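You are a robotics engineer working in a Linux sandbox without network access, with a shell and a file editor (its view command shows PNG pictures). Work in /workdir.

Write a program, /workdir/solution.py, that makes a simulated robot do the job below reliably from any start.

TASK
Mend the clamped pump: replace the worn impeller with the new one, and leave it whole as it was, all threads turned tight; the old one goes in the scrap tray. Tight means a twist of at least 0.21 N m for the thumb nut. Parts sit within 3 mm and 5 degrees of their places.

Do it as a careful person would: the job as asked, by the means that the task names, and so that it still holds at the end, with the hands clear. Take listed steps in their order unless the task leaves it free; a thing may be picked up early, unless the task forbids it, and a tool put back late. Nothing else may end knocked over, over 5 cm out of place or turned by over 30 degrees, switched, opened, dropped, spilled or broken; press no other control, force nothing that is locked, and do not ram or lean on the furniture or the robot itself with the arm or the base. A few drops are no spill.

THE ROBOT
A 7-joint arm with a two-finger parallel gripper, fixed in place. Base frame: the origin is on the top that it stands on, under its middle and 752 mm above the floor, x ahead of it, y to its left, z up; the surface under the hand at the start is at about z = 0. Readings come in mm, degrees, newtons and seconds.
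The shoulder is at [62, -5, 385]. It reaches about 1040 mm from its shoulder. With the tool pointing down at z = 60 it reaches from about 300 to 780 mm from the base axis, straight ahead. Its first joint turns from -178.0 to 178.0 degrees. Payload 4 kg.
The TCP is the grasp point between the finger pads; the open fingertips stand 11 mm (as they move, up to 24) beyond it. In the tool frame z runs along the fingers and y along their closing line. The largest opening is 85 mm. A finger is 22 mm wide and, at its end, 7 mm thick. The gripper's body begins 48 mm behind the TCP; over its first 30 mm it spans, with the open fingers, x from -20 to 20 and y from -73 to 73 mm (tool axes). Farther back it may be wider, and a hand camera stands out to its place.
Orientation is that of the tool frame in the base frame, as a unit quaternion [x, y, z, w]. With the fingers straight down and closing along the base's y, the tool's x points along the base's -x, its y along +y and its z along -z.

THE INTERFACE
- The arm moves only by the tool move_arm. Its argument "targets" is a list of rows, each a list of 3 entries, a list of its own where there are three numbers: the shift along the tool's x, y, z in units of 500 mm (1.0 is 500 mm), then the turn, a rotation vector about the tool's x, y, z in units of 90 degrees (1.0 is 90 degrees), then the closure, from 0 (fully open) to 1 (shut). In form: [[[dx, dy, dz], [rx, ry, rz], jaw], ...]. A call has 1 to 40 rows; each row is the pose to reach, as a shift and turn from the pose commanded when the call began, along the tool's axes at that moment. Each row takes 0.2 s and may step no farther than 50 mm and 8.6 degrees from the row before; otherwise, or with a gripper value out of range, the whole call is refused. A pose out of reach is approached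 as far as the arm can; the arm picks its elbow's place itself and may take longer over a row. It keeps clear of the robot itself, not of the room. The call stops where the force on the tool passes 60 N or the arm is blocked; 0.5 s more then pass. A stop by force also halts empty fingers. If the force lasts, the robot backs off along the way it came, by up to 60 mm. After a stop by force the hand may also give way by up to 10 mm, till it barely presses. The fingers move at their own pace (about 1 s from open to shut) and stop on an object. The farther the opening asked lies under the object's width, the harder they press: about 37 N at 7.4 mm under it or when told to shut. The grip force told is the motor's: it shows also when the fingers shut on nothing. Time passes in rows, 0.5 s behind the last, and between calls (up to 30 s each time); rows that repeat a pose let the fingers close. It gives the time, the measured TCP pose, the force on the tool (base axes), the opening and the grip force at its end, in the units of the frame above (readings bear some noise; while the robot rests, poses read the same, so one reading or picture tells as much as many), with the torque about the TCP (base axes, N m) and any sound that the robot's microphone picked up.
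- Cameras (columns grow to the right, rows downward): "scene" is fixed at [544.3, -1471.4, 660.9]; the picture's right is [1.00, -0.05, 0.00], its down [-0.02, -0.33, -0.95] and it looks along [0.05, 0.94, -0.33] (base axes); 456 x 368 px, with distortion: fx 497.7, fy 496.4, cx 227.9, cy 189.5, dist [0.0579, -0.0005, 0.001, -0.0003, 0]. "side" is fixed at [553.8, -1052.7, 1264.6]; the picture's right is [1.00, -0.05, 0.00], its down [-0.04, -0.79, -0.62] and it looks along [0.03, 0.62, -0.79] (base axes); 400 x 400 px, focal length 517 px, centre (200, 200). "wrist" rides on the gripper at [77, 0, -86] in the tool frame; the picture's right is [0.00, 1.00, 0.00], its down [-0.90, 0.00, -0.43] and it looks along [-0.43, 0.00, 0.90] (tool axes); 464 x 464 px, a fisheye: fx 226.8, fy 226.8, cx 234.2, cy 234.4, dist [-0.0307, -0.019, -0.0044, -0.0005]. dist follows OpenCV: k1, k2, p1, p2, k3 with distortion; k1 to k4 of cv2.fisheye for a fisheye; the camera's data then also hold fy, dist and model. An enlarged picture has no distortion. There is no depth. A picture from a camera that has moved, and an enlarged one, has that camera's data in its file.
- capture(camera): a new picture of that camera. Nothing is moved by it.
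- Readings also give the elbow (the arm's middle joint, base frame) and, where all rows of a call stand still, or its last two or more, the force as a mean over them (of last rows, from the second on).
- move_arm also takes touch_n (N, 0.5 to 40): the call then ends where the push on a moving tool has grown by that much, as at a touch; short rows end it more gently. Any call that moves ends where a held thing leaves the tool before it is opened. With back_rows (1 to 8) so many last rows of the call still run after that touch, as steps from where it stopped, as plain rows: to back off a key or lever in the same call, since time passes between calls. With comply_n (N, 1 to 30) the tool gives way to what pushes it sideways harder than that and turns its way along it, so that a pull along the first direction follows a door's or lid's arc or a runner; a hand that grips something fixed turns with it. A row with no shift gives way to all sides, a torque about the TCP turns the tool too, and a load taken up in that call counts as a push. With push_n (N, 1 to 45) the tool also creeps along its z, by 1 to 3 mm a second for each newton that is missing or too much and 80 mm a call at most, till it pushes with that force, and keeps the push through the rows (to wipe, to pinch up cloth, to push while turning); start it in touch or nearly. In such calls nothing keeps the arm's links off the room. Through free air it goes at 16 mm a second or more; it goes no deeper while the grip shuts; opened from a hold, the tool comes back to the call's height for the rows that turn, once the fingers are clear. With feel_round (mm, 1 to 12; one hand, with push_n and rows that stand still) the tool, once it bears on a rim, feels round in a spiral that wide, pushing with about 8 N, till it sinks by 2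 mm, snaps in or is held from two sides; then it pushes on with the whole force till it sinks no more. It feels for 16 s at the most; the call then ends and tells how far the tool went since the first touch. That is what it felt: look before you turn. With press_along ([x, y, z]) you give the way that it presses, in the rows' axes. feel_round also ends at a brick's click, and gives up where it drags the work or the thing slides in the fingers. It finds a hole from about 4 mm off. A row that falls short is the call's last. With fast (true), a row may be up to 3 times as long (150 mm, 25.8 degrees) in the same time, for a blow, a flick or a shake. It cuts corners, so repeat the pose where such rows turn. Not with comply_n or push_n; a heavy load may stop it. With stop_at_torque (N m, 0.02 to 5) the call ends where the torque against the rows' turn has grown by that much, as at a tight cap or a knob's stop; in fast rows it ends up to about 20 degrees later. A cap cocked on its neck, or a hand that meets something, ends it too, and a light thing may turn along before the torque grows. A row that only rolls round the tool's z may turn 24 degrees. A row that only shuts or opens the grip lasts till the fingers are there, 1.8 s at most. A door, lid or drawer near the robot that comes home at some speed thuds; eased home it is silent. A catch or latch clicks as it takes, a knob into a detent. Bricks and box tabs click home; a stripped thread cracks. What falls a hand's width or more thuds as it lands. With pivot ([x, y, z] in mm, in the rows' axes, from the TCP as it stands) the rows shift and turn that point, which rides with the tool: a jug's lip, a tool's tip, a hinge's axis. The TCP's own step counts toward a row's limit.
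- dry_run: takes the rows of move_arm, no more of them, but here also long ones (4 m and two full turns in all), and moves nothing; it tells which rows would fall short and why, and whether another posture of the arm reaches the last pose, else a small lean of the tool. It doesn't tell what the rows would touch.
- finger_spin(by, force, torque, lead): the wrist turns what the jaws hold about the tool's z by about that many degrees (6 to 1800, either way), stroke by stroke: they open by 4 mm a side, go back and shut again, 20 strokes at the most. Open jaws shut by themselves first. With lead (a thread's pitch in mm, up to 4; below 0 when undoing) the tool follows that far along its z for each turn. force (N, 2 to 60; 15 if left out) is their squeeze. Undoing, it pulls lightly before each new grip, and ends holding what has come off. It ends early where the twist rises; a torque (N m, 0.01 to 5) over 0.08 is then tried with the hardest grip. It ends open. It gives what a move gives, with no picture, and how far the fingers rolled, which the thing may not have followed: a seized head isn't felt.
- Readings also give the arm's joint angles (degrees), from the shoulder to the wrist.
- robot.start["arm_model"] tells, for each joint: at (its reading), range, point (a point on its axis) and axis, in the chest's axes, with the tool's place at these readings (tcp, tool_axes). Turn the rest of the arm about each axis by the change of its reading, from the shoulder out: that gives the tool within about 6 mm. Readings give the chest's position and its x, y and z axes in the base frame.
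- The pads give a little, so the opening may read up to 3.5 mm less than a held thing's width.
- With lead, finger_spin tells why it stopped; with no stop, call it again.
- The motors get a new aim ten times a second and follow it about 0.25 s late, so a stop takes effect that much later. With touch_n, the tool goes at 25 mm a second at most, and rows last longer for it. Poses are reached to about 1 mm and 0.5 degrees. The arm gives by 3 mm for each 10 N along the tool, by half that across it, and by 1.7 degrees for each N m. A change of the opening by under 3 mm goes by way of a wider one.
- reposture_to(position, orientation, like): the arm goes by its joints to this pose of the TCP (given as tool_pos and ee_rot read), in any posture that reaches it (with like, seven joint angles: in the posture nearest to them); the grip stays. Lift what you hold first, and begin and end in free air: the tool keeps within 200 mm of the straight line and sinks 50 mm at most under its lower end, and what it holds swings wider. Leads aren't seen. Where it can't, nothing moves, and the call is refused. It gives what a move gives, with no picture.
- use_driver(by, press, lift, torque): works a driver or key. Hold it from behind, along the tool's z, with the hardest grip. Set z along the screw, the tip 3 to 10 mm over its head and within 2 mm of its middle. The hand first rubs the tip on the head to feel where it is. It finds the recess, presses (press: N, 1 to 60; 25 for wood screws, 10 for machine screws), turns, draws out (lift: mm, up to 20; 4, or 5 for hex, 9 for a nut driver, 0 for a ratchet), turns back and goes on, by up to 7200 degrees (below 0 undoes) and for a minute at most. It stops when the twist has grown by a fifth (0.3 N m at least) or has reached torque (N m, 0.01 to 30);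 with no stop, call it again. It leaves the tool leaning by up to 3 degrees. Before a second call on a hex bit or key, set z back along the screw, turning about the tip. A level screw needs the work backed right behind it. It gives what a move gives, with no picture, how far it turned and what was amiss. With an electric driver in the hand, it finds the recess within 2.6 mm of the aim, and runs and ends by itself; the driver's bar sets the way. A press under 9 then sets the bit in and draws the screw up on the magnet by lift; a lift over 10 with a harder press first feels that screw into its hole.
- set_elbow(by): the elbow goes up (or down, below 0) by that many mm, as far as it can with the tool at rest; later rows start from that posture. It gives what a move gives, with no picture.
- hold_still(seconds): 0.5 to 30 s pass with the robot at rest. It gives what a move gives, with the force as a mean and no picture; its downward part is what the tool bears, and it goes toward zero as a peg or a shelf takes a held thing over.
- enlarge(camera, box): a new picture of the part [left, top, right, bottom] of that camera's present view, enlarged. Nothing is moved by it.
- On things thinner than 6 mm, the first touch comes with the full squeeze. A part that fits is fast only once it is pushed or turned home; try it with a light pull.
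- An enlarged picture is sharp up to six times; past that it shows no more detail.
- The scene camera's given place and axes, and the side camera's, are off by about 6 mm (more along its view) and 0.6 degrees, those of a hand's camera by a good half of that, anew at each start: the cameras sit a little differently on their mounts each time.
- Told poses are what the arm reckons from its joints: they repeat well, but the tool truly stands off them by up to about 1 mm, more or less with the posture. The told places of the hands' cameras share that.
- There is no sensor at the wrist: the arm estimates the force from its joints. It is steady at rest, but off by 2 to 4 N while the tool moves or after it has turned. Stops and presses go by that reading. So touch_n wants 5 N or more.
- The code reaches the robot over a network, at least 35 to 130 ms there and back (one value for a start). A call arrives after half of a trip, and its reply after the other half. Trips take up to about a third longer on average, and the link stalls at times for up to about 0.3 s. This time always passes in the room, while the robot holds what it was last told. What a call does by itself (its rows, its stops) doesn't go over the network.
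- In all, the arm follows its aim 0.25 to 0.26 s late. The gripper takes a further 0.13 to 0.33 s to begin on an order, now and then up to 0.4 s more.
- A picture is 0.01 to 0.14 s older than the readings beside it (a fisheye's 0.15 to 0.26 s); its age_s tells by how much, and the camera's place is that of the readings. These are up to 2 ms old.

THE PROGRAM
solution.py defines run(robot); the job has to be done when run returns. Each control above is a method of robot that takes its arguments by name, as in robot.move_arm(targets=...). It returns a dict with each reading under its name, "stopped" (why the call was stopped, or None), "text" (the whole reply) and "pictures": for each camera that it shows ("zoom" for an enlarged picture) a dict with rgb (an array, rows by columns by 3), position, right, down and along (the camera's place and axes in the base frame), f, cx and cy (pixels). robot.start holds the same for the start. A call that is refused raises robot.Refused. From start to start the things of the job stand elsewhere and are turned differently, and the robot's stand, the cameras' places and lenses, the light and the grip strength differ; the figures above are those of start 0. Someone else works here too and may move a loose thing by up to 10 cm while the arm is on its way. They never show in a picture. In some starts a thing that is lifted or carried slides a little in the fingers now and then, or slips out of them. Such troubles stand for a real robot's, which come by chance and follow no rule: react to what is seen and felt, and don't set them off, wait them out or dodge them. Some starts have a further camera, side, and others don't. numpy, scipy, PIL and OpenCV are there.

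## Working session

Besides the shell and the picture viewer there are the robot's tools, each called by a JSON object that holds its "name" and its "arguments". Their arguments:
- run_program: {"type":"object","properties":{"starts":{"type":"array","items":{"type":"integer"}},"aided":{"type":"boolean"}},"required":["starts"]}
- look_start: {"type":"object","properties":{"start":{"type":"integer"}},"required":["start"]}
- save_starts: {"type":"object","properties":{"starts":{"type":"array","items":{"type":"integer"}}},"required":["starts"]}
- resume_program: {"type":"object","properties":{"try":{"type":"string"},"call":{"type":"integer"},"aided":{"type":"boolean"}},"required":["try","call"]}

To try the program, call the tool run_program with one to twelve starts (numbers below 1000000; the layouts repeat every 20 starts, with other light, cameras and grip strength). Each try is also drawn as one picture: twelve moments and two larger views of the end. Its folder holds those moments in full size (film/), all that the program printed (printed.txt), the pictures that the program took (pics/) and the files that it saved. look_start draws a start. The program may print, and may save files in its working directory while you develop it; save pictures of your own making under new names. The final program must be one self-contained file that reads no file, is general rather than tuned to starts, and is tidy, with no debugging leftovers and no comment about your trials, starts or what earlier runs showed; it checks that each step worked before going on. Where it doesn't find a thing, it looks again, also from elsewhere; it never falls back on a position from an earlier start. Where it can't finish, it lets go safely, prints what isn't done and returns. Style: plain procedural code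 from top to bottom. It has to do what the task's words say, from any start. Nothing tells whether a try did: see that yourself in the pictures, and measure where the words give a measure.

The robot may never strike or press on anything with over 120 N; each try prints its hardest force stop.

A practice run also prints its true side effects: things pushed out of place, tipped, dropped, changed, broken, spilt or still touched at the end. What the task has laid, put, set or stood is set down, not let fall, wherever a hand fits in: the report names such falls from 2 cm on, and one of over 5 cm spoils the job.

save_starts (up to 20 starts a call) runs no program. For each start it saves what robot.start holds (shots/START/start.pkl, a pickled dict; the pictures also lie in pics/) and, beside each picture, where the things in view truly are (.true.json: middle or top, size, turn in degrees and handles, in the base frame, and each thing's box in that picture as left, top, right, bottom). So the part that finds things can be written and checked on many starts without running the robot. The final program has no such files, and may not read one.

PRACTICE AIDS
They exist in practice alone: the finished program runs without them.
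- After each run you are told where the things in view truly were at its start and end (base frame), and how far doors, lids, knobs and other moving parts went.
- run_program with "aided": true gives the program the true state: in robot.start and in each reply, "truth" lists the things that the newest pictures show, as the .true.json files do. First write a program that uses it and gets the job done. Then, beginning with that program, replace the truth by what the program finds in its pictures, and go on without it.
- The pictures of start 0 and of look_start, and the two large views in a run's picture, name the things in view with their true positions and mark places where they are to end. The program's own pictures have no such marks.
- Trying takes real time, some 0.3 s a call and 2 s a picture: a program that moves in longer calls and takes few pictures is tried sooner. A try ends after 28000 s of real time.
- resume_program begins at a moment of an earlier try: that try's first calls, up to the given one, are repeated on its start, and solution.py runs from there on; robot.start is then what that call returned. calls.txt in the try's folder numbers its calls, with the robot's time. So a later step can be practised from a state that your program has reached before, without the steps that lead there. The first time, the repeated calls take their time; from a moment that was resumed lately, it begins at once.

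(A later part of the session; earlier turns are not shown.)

View /tmp/all_scene.png

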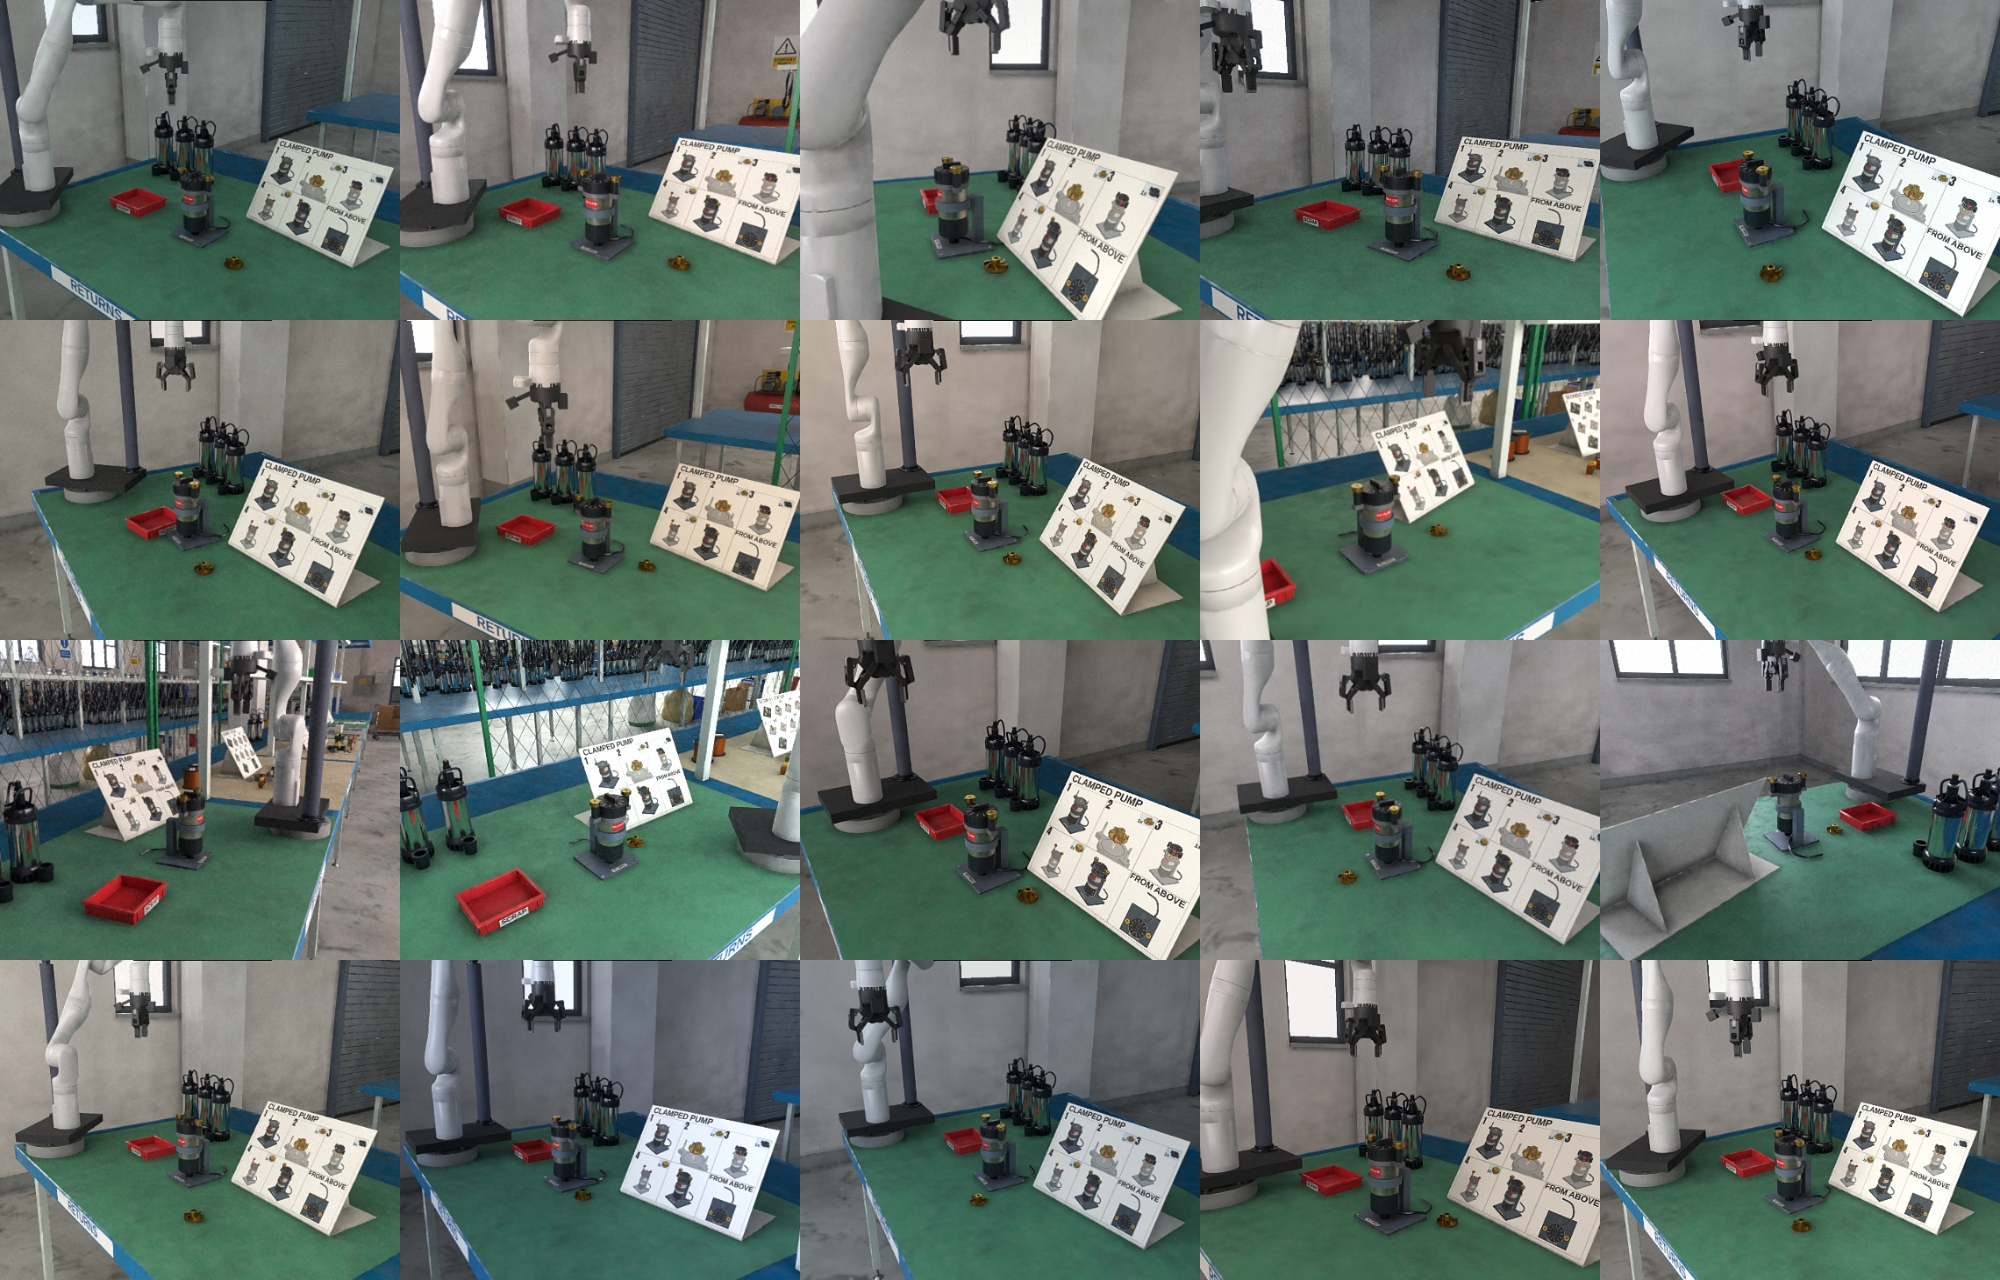

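View /tmp/all_wrist.png

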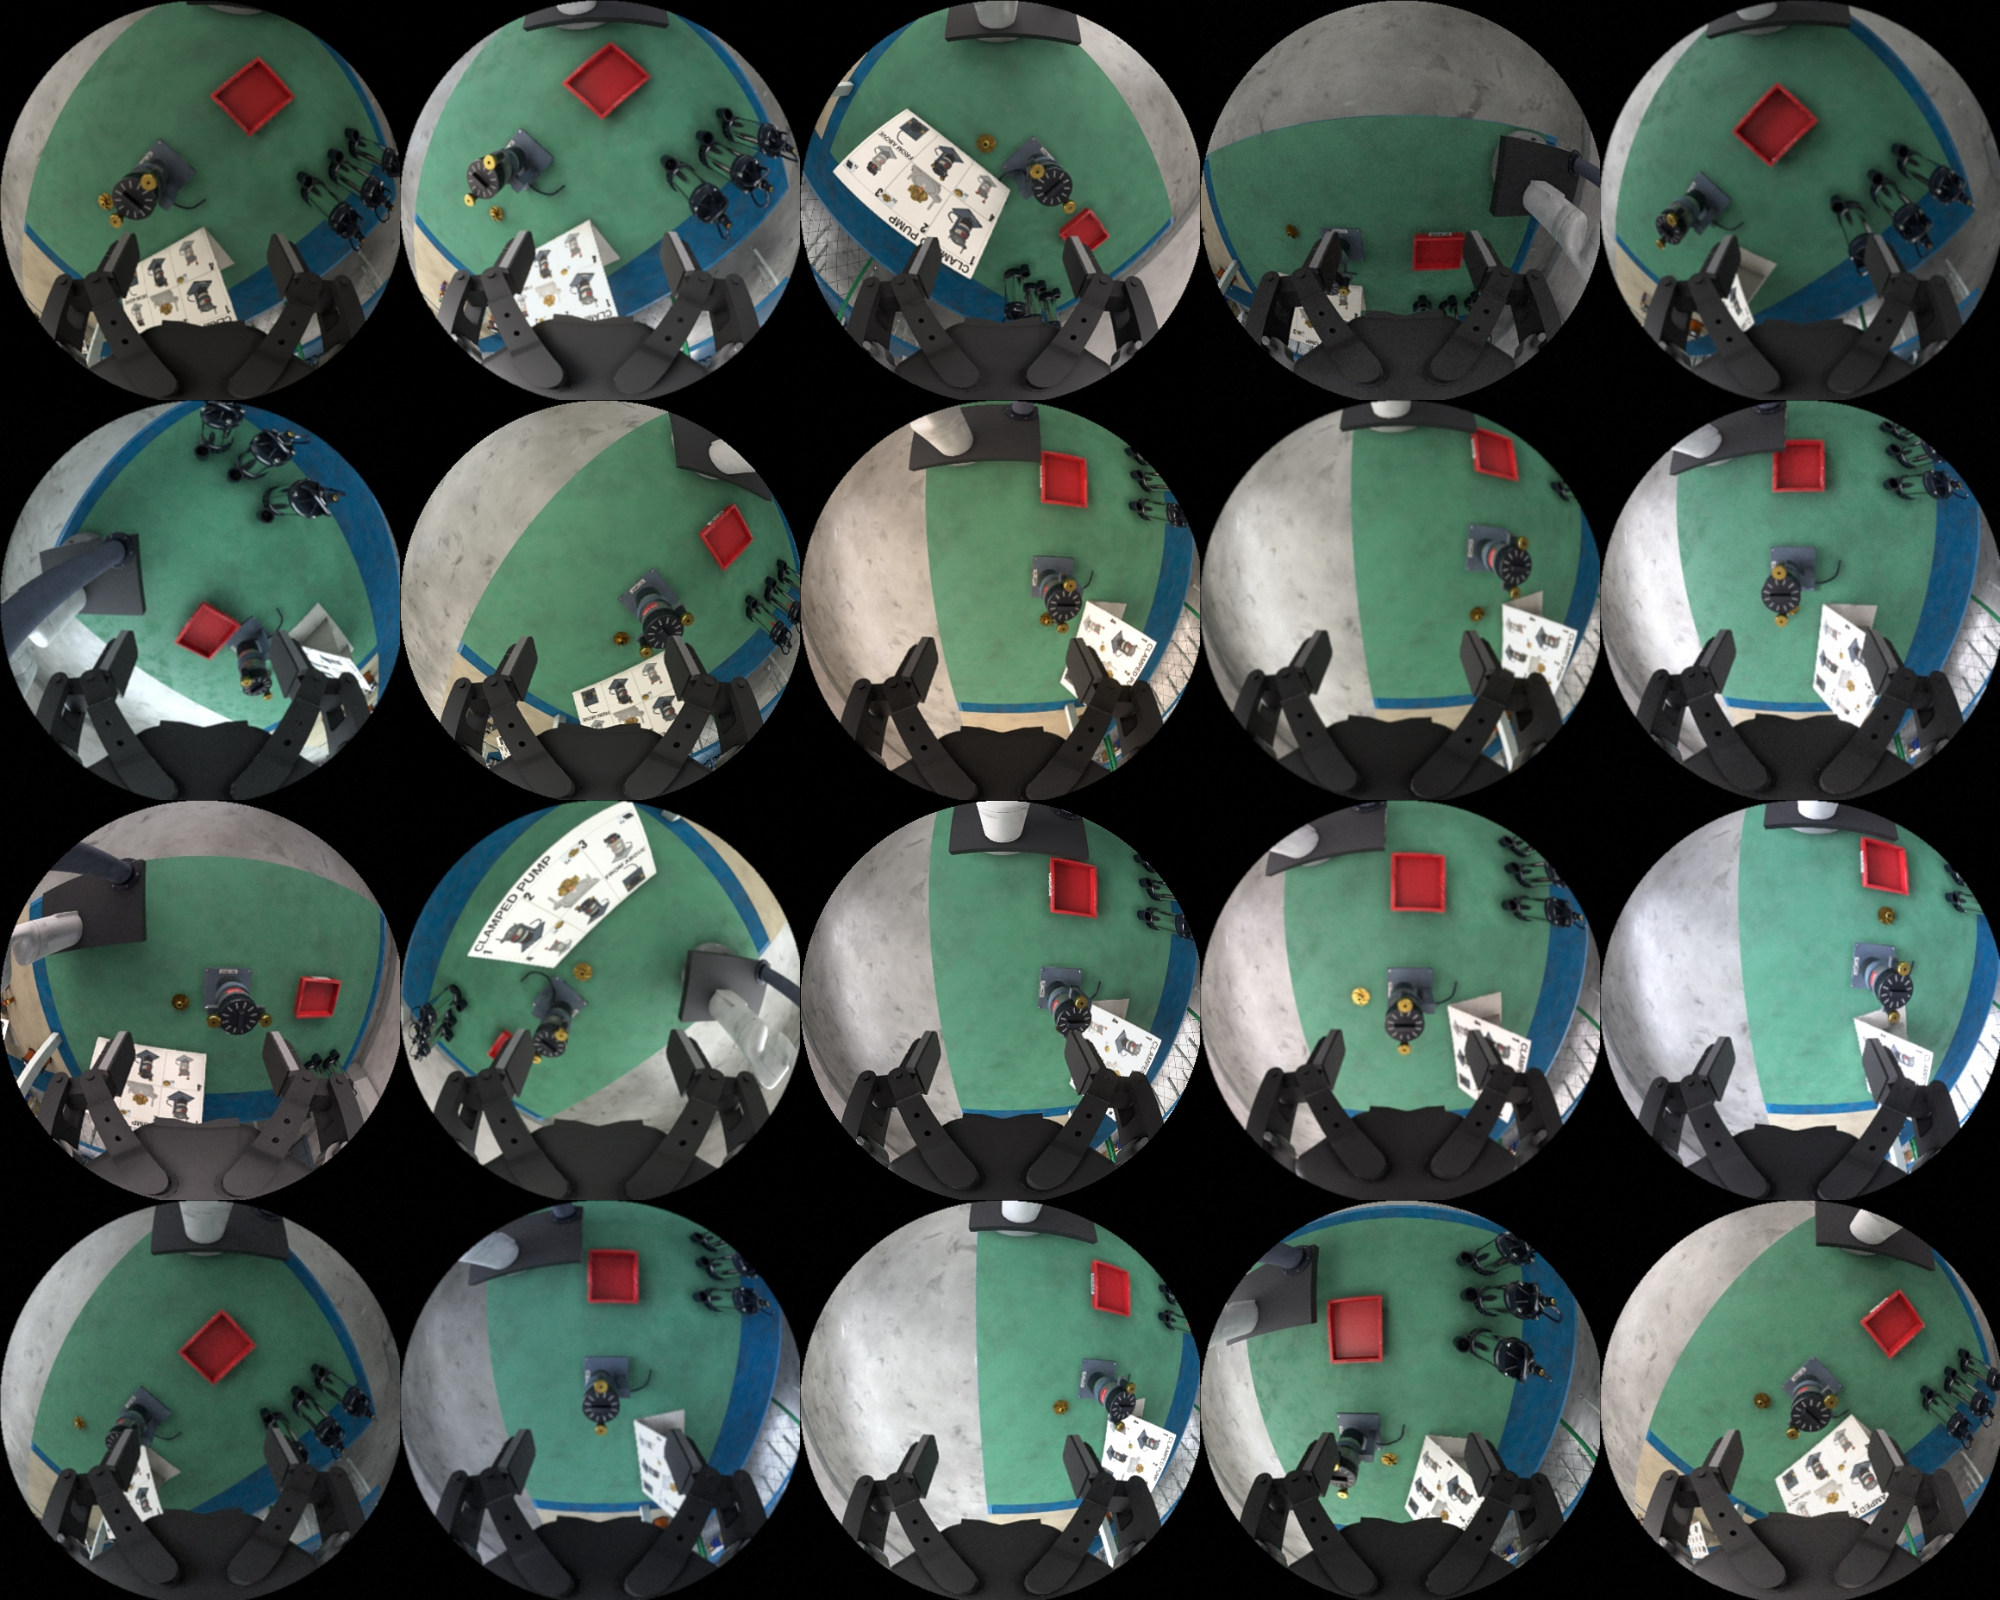

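View /tmp/all_side.png

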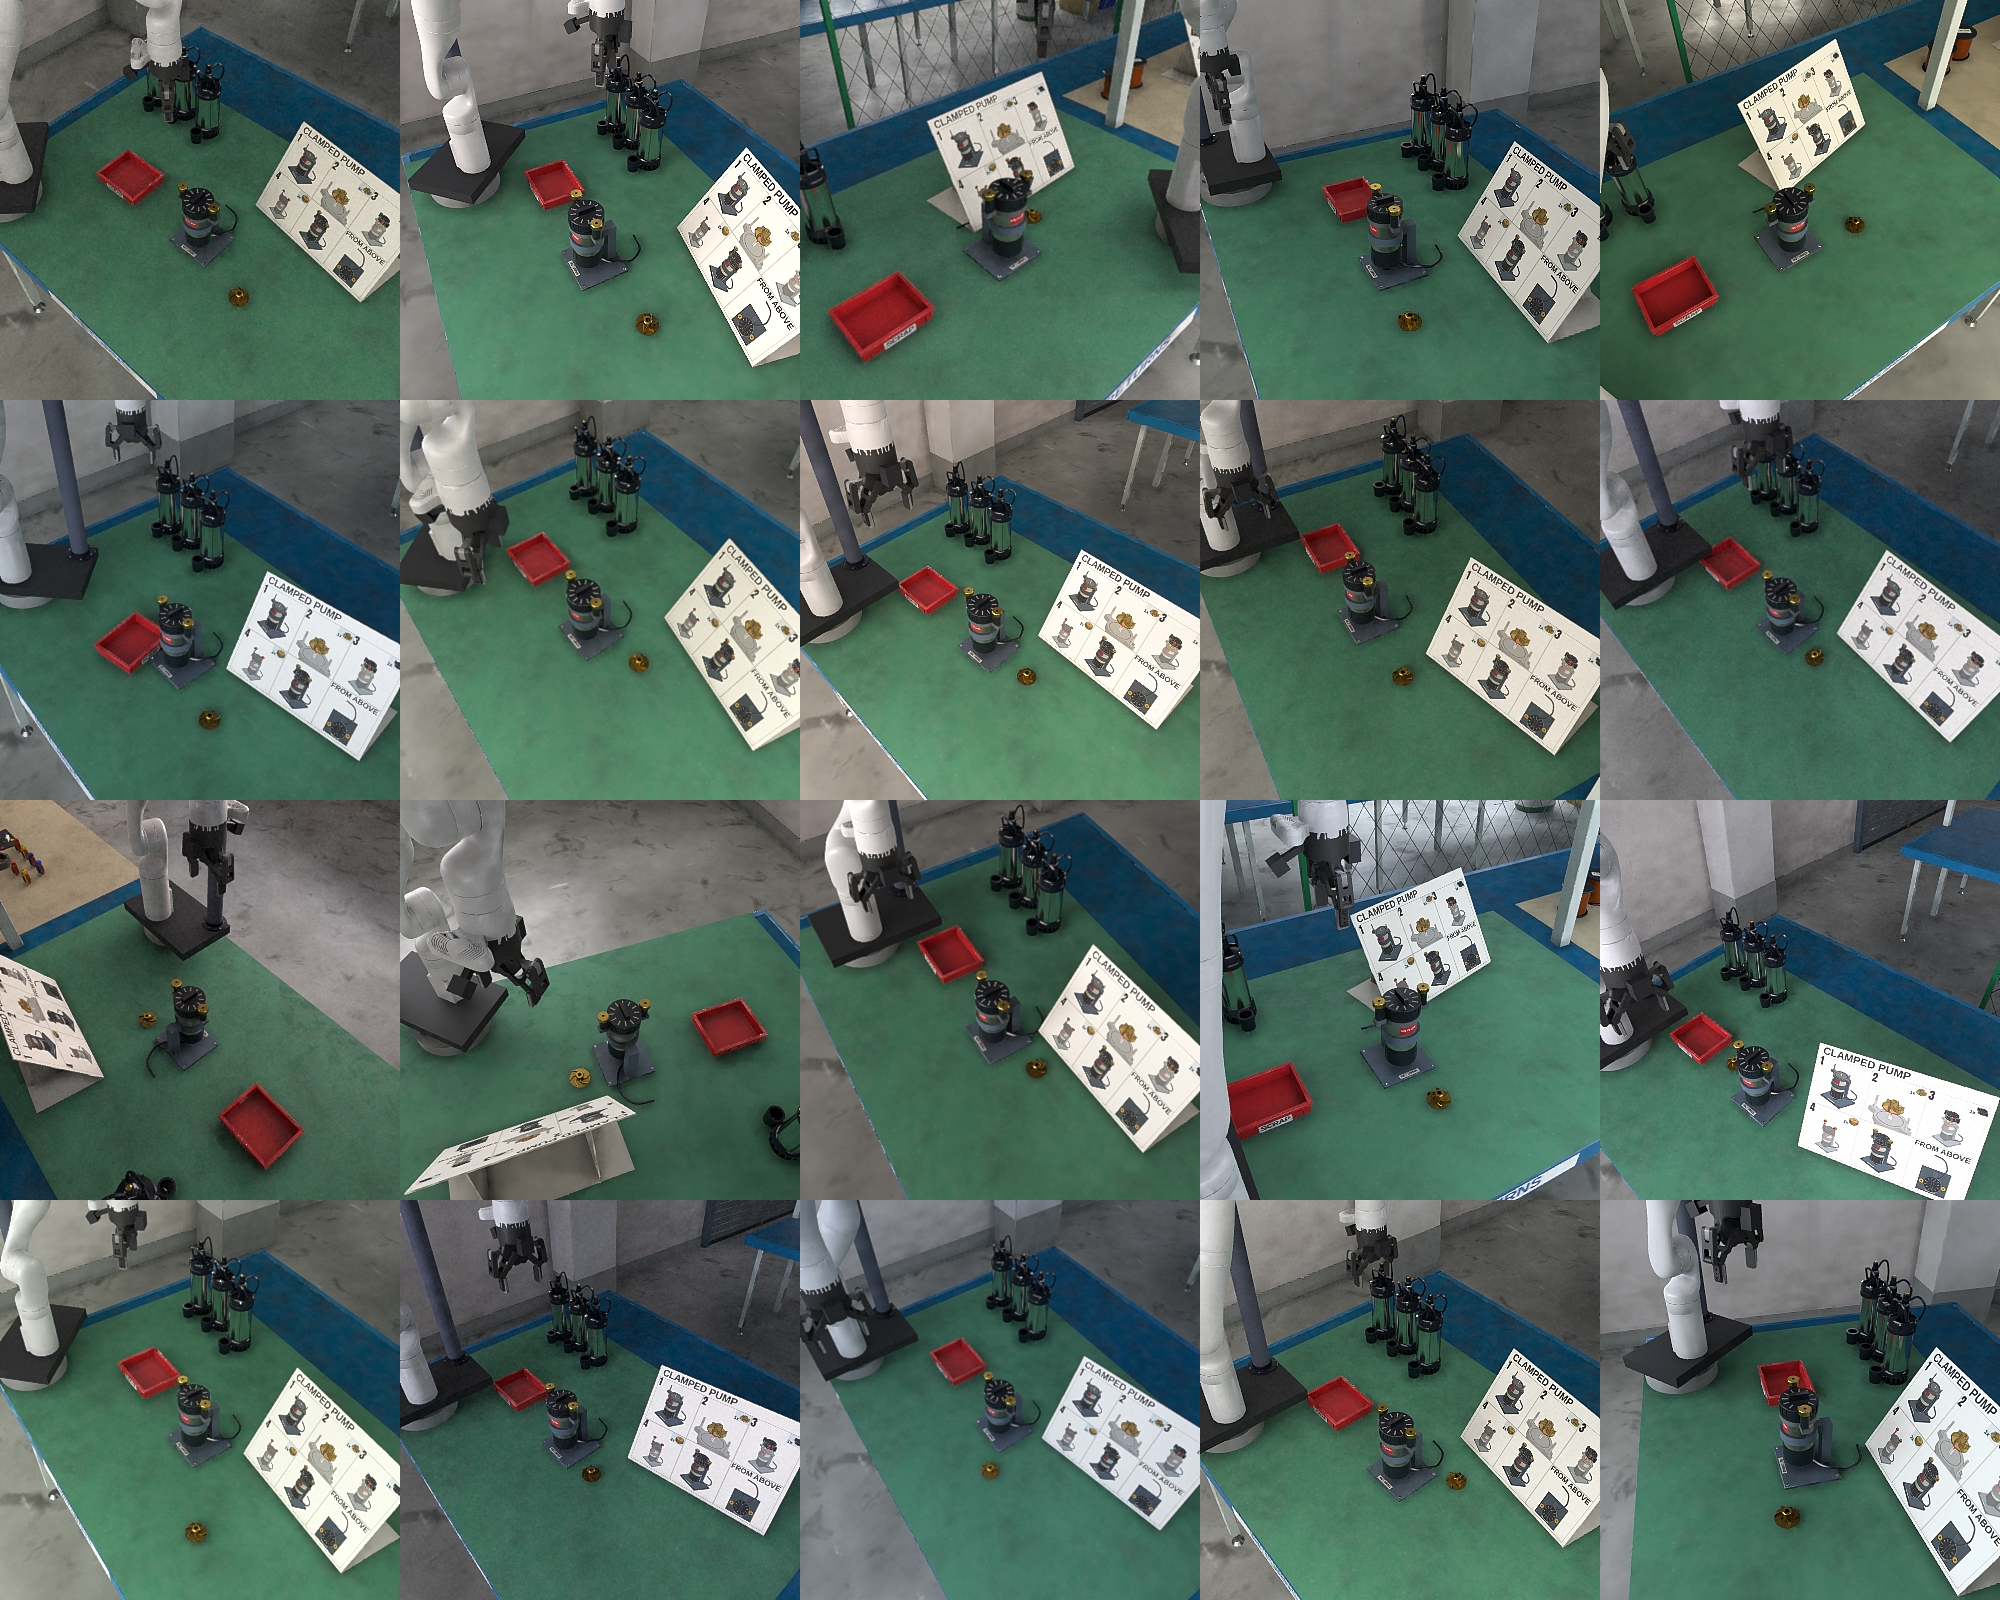

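```bash
mkdir -p /workdir/dev; cd /workdir; cat > dev/base.py <<'EOF'
import numpy as np
import cv2
from scipy.spatial.transform import Rotation as Rot

S = {}

def note(r):
    S['r'] = r
    return r

def pose(r=None):
    r = r or S['r']
    return np.array(r['tool_pos'], float), Rot.from_quat(r['ee_rot'])

def down(yaw):
    return Rot.from_euler('z', yaw, degrees=True) * Rot.from_quat([0, 1, 0, 0])

def project(pic, P):
    P = np.atleast_2d(np.asarray(P, float)) - pic['position']
    x, y, z = P @ pic['right'], P @ pic['down'], P @ pic['along']
    fy = pic.get('fy', pic['f'])
    if pic.get('model') == 'fisheye':
        r = np.hypot(x, y) + 1e-9
        th = np.arctan2(r, z)
        k = pic['dist']
        d = th * (1 + k[0]*th**2 + k[1]*th**4 + k[2]*th**6 + k[3]*th**8)
        a, b = d*x/r, d*y/r
    else:
        a, b = x/z, y/z
        if pic.get('dist') is not None:
            k = pic['dist']; r2 = a*a+b*b
            g = 1+k[0]*r2+k[1]*r2**2+k[4]*r2**3
            a, b = a*g+2*k[2]*a*b+k[3]*(r2+2*a*a), b*g+k[2]*(r2+2*b*b)+2*k[3]*a*b
    return np.stack([pic['cx']+pic['f']*a, pic['cy']+fy*b], -1)

def goto(robot, p, R, jaw, step=40, **kw):
    p0, R0 = pose()
    d = R0.inv().apply(np.asarray(p, float)-p0)
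    rv = (R0.inv()*R).as_rotvec(degrees=True)
    n = int(max(1, np.ceil(np.linalg.norm(d)/step), np.ceil(np.linalg.norm(rv)/8)))
    rows = [[(d*(i+1)/n/500).tolist(), (rv*(i+1)/n/90).tolist(), jaw] for i in range(n)]
    return note(robot.move_arm(targets=rows, **kw))

def zoom(robot, cam, pic, P, half):
    u, v = project(pic, P)[0]
    return robot.enlarge(camera=cam, box=[int(u-half), int(v-half), int(u+half), int(v+half)])
EOF
cat dev/base.py > solution.py; cat >> solution.py <<'EOF'

def run(robot):
    note(robot.start)
    pics = robot.start['pictures']
    print(robot.start['truth'])
    r = robot.enlarge(camera='scene', box=[280,150,455,300]); print(r['text']); print({k:(v if k!='rgb' else v.shape) for k,v in r['pictures']['zoom'].items()})
    robot.enlarge(camera='scene', box=[300,165,380,235])
    robot.enlarge(camera='scene', box=[360,175,440,245])
    robot.enlarge(camera='scene', box=[285,210,365,280])
    zoom(robot,'scene',pics['scene'],[590,-216,190],32)
    zoom(robot,'side',pics['side'],[590,-216,190],32)
    zoom(robot,'scene',pics['scene'],[691,-397,12],25)
    zoom(robot,'side',pics['side'],[691,-397,12],25)
    r = goto(robot,[590,-216,300],down(-45),0); print(r['text'], r.keys(), r['pictures'].keys())
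    r = robot.capture(camera='wrist'); print(r['text'], r.keys())
    z = zoom(robot,'wrist',r['pictures']['wrist'],[590,-216,205],100)
    print({k:(v if k!='rgb' else v.shape) for k,v in z['pictures']['zoom'].items()})
    r = goto(robot,[590,-216,270],down(45),0); print(r['text'])
    r = robot.capture(camera='wrist')
    z = zoom(robot,'wrist',r['pictures']['wrist'],[590,-216,205],110)
    z = zoom(robot,'wrist',r['pictures']['wrist'],[552,-177,212],35)
    r = goto(robot,[691,-397,300],down(-45),0); print(r['text'])
    r = goto(robot,[691,-397,70],down(-45),0); print(r['text'])
    r = robot.capture(camera='wrist')
    z = zoom(robot,'wrist',r['pictures']['wrist'],[691,-397,12],55)
    r = goto(robot,[691+54,-397-54,70],down(-45),0); print(r['text'])
    r = robot.capture(camera='wrist')
    z = zoom(robot,'wrist',r['pictures']['wrist'],[691,-397,12],55)
    print({k:(v if k!='rgb' else v.shape) for k,v in z['pictures']['zoom'].items()})
EOF
```

```text
(no output)
```

{"name": "run_program", "arguments": {"starts": [0], "aided": true}}

```text
start 0: the program ran to its end; ended at 12 s after 22 calls; force stops 0; side effects: none; picture: runs/002_start0/film.png
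truly, at the start (base frame, mm): new impeller middle [691.0, -397.0, 12.0], turned 92.0 degrees; strainer cover middle [590.0, -216.0, 196.0], turned -45.0 degrees; thumb nut middle [552.0, -177.0, 212.0], turned -45.0 degrees; thumb nut middle [629.0, -254.0, 212.0], turned -45.0 degrees; scrap tray top [389.0, 35.0, 4.0], turned -45.0 degrees
truly, at the end (base frame, mm): new impeller middle [691.0, -397.0, 12.0], turned 92.0 degrees; strainer cover middle [590.0, -216.0, 196.0], turned -45.0 degrees; thumb nut middle [552.0, -177.0, 212.0], turned -45.0 degrees; thumb nut middle [629.0, -254.0, 212.0], turned -45.0 degrees; scrap tray top [389.0, 35.0, 4.0], turned -45.0 degrees; leaflet middle [973.0, -203.0, 133.0], turned -55.0 degrees
 -0.6402,  0.4318]), 'along': array([ 0.3052, -0.3055, -0.902 ]), 'f': 438.3, 'cx': 229.7, 'cy': 257.4, 'age_s': 0.185, 'rgb': (464, 464, 3)}
t: 5.3
tool_pos: [590.0, -215.2, 270.4]
ee_rot: [-0.385, 0.923, 0.0, -0.001]
ft_force: [0.8, 0.0, 1.5]
wrist_torque: [0.09, -0.12, -0.1]
finger_gap: 85.1
gripper_force: 0.1
joint angles: [-3.0, 45.4, 38.4, 71.2, -27.5, 72.5, -93.7]
elbow: [362.1, -23.0, 677.2]
joints allow a turn about the tool's z of: [100.0, -320.0]
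chest position: [-0.0, -0.1, 384.8]
chest axes: [[1.0, 0.0, 0.0], [0.0, 1.0, 0.0], [0.0, 0.0, 1.0]]
t: 8.1
tool_pos: [666.6, -354.5, 292.1]
ee_rot: [0.203, 0.979, -0.002, 0.0]
ft_force: [1.3, 0.2, 0.6]
wrist_torque: [-0.03, 0.31, 0.12]
finger_gap: 85.1
gripper_force: 0.1
joint angles: [-29.4, 71.5, 44.2, 2.0, -43.5, 107.0, -172.4]
elbow: [405.1, -203.0, 514.0]
out of reach, approached as far as the arm can: row 10 (row 10: joint 4 at its end (1 is at the shoulder); short by 16.0 mm and 7.0 degrees)
joints allow a turn about the tool's z of: [0.0, -340.0]
chest position: [-0.0, -0.1, 384.8]
chest axes: [[1.0, 0.0, 0.0], [0.0, 1.0, 0.0], [0.0, 0.0, 1.0]]
t: 11.1
tool_pos: [679.4, -377.0, 162.5]
ee_rot: [0.308, 0.951, 0.002, 0.004]
ft_force: [0.1, -0.1, 0.2]
wrist_torque: [-0.14, 0.13, 0.13]
finger_gap: 85.1
gripper_force: 0.0
joint angles: [-22.9, 81.6, 87.2, 18.1, -85.2, 96.7, -174.8]
elbow: [439.8, -173.1, 440.1]
out of reach, approached as far as the arm can: row 4 (row 4: joint 7 at its end (1 is at the shoulder); short by 19.0 mm and 2.0 degrees)
joints allow a turn about the tool's z of: [0.0, -350.0]
chest position: [-0.0, -0.1, 384.8]
chest axes: [[1.0, 0.0, 0.0], [0.0, 1.0, 0.0], [0.0, 0.0, 1.0]]
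t: 12.1
tool_pos: [680.0, -378.4, 159.3]
ee_rot: [0.308, 0.951, 0.002, 0.004]
ft_force: [-0.4, -0.2, 1.1]
wrist_torque: [-0.12, 0.13, 0.12]
finger_gap: 85.1
gripper_force: 0.1
joint angles: [-23.3, 81.9, 87.0, 17.3, -85.2, 96.4, -175.3]
elbow: [439.0, -176.0, 437.9]
out of reach, approached as far as the arm can: row 1 (row 1: joint 7 at its end (1 is at the shoulder); short by 30.0 mm and 2.0 degrees)
joints allow a turn about the tool's z of: [0.0, -350.0]
chest position: [-0.0, -0.1, 384.8]
chest axes: [[1.0, 0.0, 0.0], [0.0, 1.0, 0.0], [0.0, 0.0, 1.0]]
{'position': array([ 616.4, -333.5,  244.1]), 'right': array([0.5859, 0.8104, 0.0064]), 'down': array([ 0.7274, -0.5292,  0.4366]), 'along': array([ 0.3572, -0.2512, -0.8996]), 'f': 902.8, 'cx': 272.4, 'cy': 286.6, 'age_s': 0.17, 'rgb': (464, 464, 3)}
```

```bash
cd /workdir/runs/002_start0; ls . pics; cat calls.txt; head -c 5000 printed.txt
```

```text
.:
calls.txt
film
film.png
pics
printed.txt
solution.py

pics:
000_scene.json
000_scene.png
000_side.json
000_side.png
000_wrist.json
000_wrist.png
001_zoom.json
001_zoom.png
002_zoom.json
002_zoom.png
003_zoom.json
003_zoom.png
004_zoom.json
004_zoom.png
005_zoom.json
005_zoom.png
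006_zoom.json
006_zoom.png
007_zoom.json
007_zoom.png
008_zoom.json
008_zoom.png
010_wrist.json
010_wrist.png
011_zoom.json
011_zoom.png
014_wrist.json
014_wrist.png
015_zoom.json
015_zoom.png
016_zoom.json
016_zoom.png
020_wrist.json
020_wrist.png
021_zoom.json
021_zoom.png
023_wrist.json
023_wrist.png
024_zoom.json
024_zoom.png
1 0.0 s enlarge
2 0.1 s enlarge
3 0.1 s enlarge
4 0.2 s enlarge
5 0.2 s enlarge
6 0.3 s enlarge
7 0.3 s enlarge
8 0.4 s enlarge
9 2.3 s move_arm
10 2.3 s capture
11 2.4 s enlarge
12 5.3 s move_arm
13 5.3 s capture
14 5.4 s enlarge
15 5.4 s enlarge
16 8.1 s move_arm
17 11.1 s move_arm
18 11.1 s capture
19 11.2 s enlarge
20 12.1 s move_arm
21 12.2 s capture
22 12.2 s enlarge
[{'name': 'new impeller', 'centre': [691.0, -397.0, 12.0], 'size': [56.0, 55.0, 24.0], 'yaw': 92.0, 'tilt': 0, 'foot_top_z': [0.0, 24.0]}, {'name': 'strainer cover', 'centre': [590.0, -216.0, 196.0], 'size': [127.0, 86.0, 47.0], 'yaw': -45.0, 'tilt': 0, 'foot_top_z': [172.0, 219.0]}, {'name': 'thumb nut', 'centre': [552.0, -177.0, 212.0], 'size': [28.0, 28.0, 16.0], 'yaw': -45.0, 'tilt': 0, 'foot_top_z': [204.0, 220.0]}, {'name': 'thumb nut', 'centre': [629.0, -254.0, 212.0], 'size': [28.0, 28.0, 16.0], 'yaw': -45.0, 'tilt': 0, 'foot_top_z': [204.0, 220.0]}, {'name': 'scrap tray', 'top': [389.0, 35.0, 4.0], 'size': [148.0, 118.0], 'yaw': -45.0}]
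2.48 times; it has an f, cx and cy of its own
{'position': array([  544.3, -1471.4,   660.9]), 'right': array([ 0.9985, -0.0541,  0.    ]), 'down': array([-0.0177, -0.3263, -0.9451]), 'along': array([ 0.0512,  0.9437, -0.3268]), 'f': 1236.7, 'cx': -115.5, 'cy': 98.2, 'age_s': 0.09, 'rgb': (373, 456, 3)}
t: 2.3
tool_pos: [589.5, -216.3, 299.9]
ee_rot: [0.385, 0.923, 0.0, 0.001]
ft_force: [0.0, 1.1, -0.2]
wrist_torque: [-0.32, 0.28, 0.1]
finger_gap: 85.1
gripper_force: 0.0
joint angles: [4.7, 49.7, 59.9, 69.0, -41.8, 82.7, -175.4]
elbow: [383.9, 18.1, 653.2]
joints allow a turn about the tool's z of: [0.0, -360.0]
chest position: [-0.0, -0.1, 384.8]
chest axes: [[1.0, 0.0, 0.0], [0.0, 1.0, 0.0], [0.0, 0.0, 1.0]] dict_keys(['stopped', 'text', 't', 'tool_pos', 'ee_rot', 'ft_force', 'wrist_torque', 'finger_gap', 'gripper_force', 'joint angles', 'elbow', "joints allow a turn about the tool's z of", 'chest position', 'chest axes', 'truth', 'pictures']) dict_keys([])
taken dict_keys(['stopped', 'text', 'taken', 'truth', 'pictures'])
{'position': array([ 534.8, -161.8,  385.4]), 'right': array([0.7093, 0.7049, 0.0013]), 'down': array([ 0.6354, -0.6402,  0.4318]), 'along': array([ 0.3052, -0.3055, -0.902 ]), 'f': 438.3, 'cx': 229.7, 'cy': 257.4, 'age_s': 0.185, 'rgb': (464, 464, 3)}
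t: 5.3
tool_pos: [590.0, -215.2, 270.4]
ee_rot: [-0.385, 0.923, 0.0, -0.001]
ft_force: [0.8, 0.0, 1.5]
wrist_torque: [0.09, -0.12, -0.1]
finger_gap: 85.1
gripper_force: 0.1
joint angles: [-3.0, 45.4, 38.4, 71.2, -27.5, 72.5, -93.7]
elbow: [362.1, -23.0, 677.2]
joints allow a turn about the tool's z of: [100.0, -320.0]
chest position: [-0.0, -0.1, 384.8]
chest axes: [[1.0, 0.0, 0.0], [0.0, 1.0, 0.0], [0.0, 0.0, 1.0]]
t: 8.1
tool_pos: [666.6, -354.5, 292.1]
ee_rot: [0.203, 0.979, -0.002, 0.0]
ft_force: [1.3, 0.2, 0.6]
wrist_torque: [-0.03, 0.31, 0.12]
finger_gap: 85.1
gripper_force: 0.1
joint angles: [-29.4, 71.5, 44.2, 2.0, -43.5, 107.0, -172.4]
elbow: [405.1, -203.0, 514.0]
out of reach, approached as far as the arm can: row 10 (row 10: joint 4 at its end (1 is at the shoulder); short by 16.0 mm and 7.0 degrees)
joints allow a turn about the tool's z of: [0.0, -340.0]
chest position: [-0.0, -0.1, 384.8]
chest axes: [[1.0, 0.0, 0.0], [0.0, 1.0, 0.0], [0.0, 0.0, 1.0]]
t: 11.1
tool_pos: [679.4, -377.0, 162.5]
ee_rot: [0.308, 0.951, 0.002, 0.004]
ft_force: [0.1, -0.1, 0.2]
wrist_torque: [-0.14, 0.13, 0.13]
finger_gap: 85.1
gripper_force: 0.0
joint angles: [-22.9, 81.6, 87.2, 18.1, -85.2, 96.7, -174.8]
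elbow: [439.8, -173.1, 440.1]
out of reach, approached as far as the arm can: row 4 (row 4: joint 7 at its end (1 is at the shoulder); short by 19.0 mm and 2.0 degrees)
joints allow a turn about the tool's z of: [0.0, -350.0]
chest position: [-0.0, -0.1, 384.8]
chest axes: [[1.0, 0.0, 0.0], [0.0, 1.0, 0.0], [0.0, 0.0, 1.0]]
t: 12.1
tool_pos: [680.0, -378.4, 159.3]
ee_rot: [0.308, 0.951, 0.002, 0.004]
ft_force: [-0.4, -0.2, 1.1]
wrist_torque: [-0.12, 0.13, 0.12]
finger_gap: 85.1
gripper_force: 0.1
joint angles: [-23.3, 81.9, 87.0, 17.3, -85.2, 96.4, -175.3]
elbow: [439.0, -176.0, 437.9]
out of reach, approached as far as the arm can: row 1 (row 1: joint 7 at its end (1 is at the shoulder); short by 30.0 mm and 2.0 degrees)
joints allow a turn about the tool's z of: [0.0, -350.0]
chest position: [-0.0, -0.1, 384.8]
chest axes: [[1.0, 0.0, 0.0], [0.0, 1.0, 0.0], [0.0, 0.0, 1.0]]
{'position': array([ 616.4, -333.5,  244.1]), 'right': array([0.5859, 0.8104, 0.0064]), 'down': array([ 0.7274, -0.5292,  0.4366]), 'along': array([ 0.3572, -0.2512, -0.8996]), 'f': 902.8, 'cx': 272.4, 'cy': 286.6, 'age_s': 0.17, 'rgb': (464, 464, 3)}
```

```bash
cd /workdir; cat > dev/mont.py <<'EOF'
import sys, cv2, numpy as np, os
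out, ncol, size = sys.argv[1], int(sys.argv[2]), int(sys.argv[3])
ims=[]
for f in sys.argv[4:]:
    im=cv2.imread(f)
    s=size/max(im.shape[:2])
    im=cv2.resize(im,None,fx=s,fy=s,interpolation=cv2.INTER_CUBIC if s>1 else cv2.INTER_AREA)
    g=float(os.environ.get('G',1))
    if g!=1: im=(255*(im/255.)**g).astype(np.uint8)
    c=np.zeros((size,size,3),np.uint8); c[:im.shape[0],:im.shape[1]]=im[:size,:size]
    cv2.putText(c,os.path.basename(f)[:-4] if not os.environ.get('FULL') else f.replace('runs/','').replace('pics/','')[:-4],(3,12),0,0.4,(0,255,255),1)
    ims.append(c)
while len(ims)%ncol: ims.append(ims[0]*0)
cv2.imwrite(out,np.vstack([np.hstack(ims[i:i+ncol]) for i in range(0,len(ims),ncol)]))
EOF
P=runs/002_start0/pics; python3 dev/mont.py /tmp/a.png 2 600 $P/00[1-4]_zoom.png;  G=0.7 python3 dev/mont.py /tmp/b.png 3 500 $P/00[5-8]_zoom.png $P/01[156]_zoom.png $P/021_zoom.png $P/014_wrist.png
```

```text
(no output)
```

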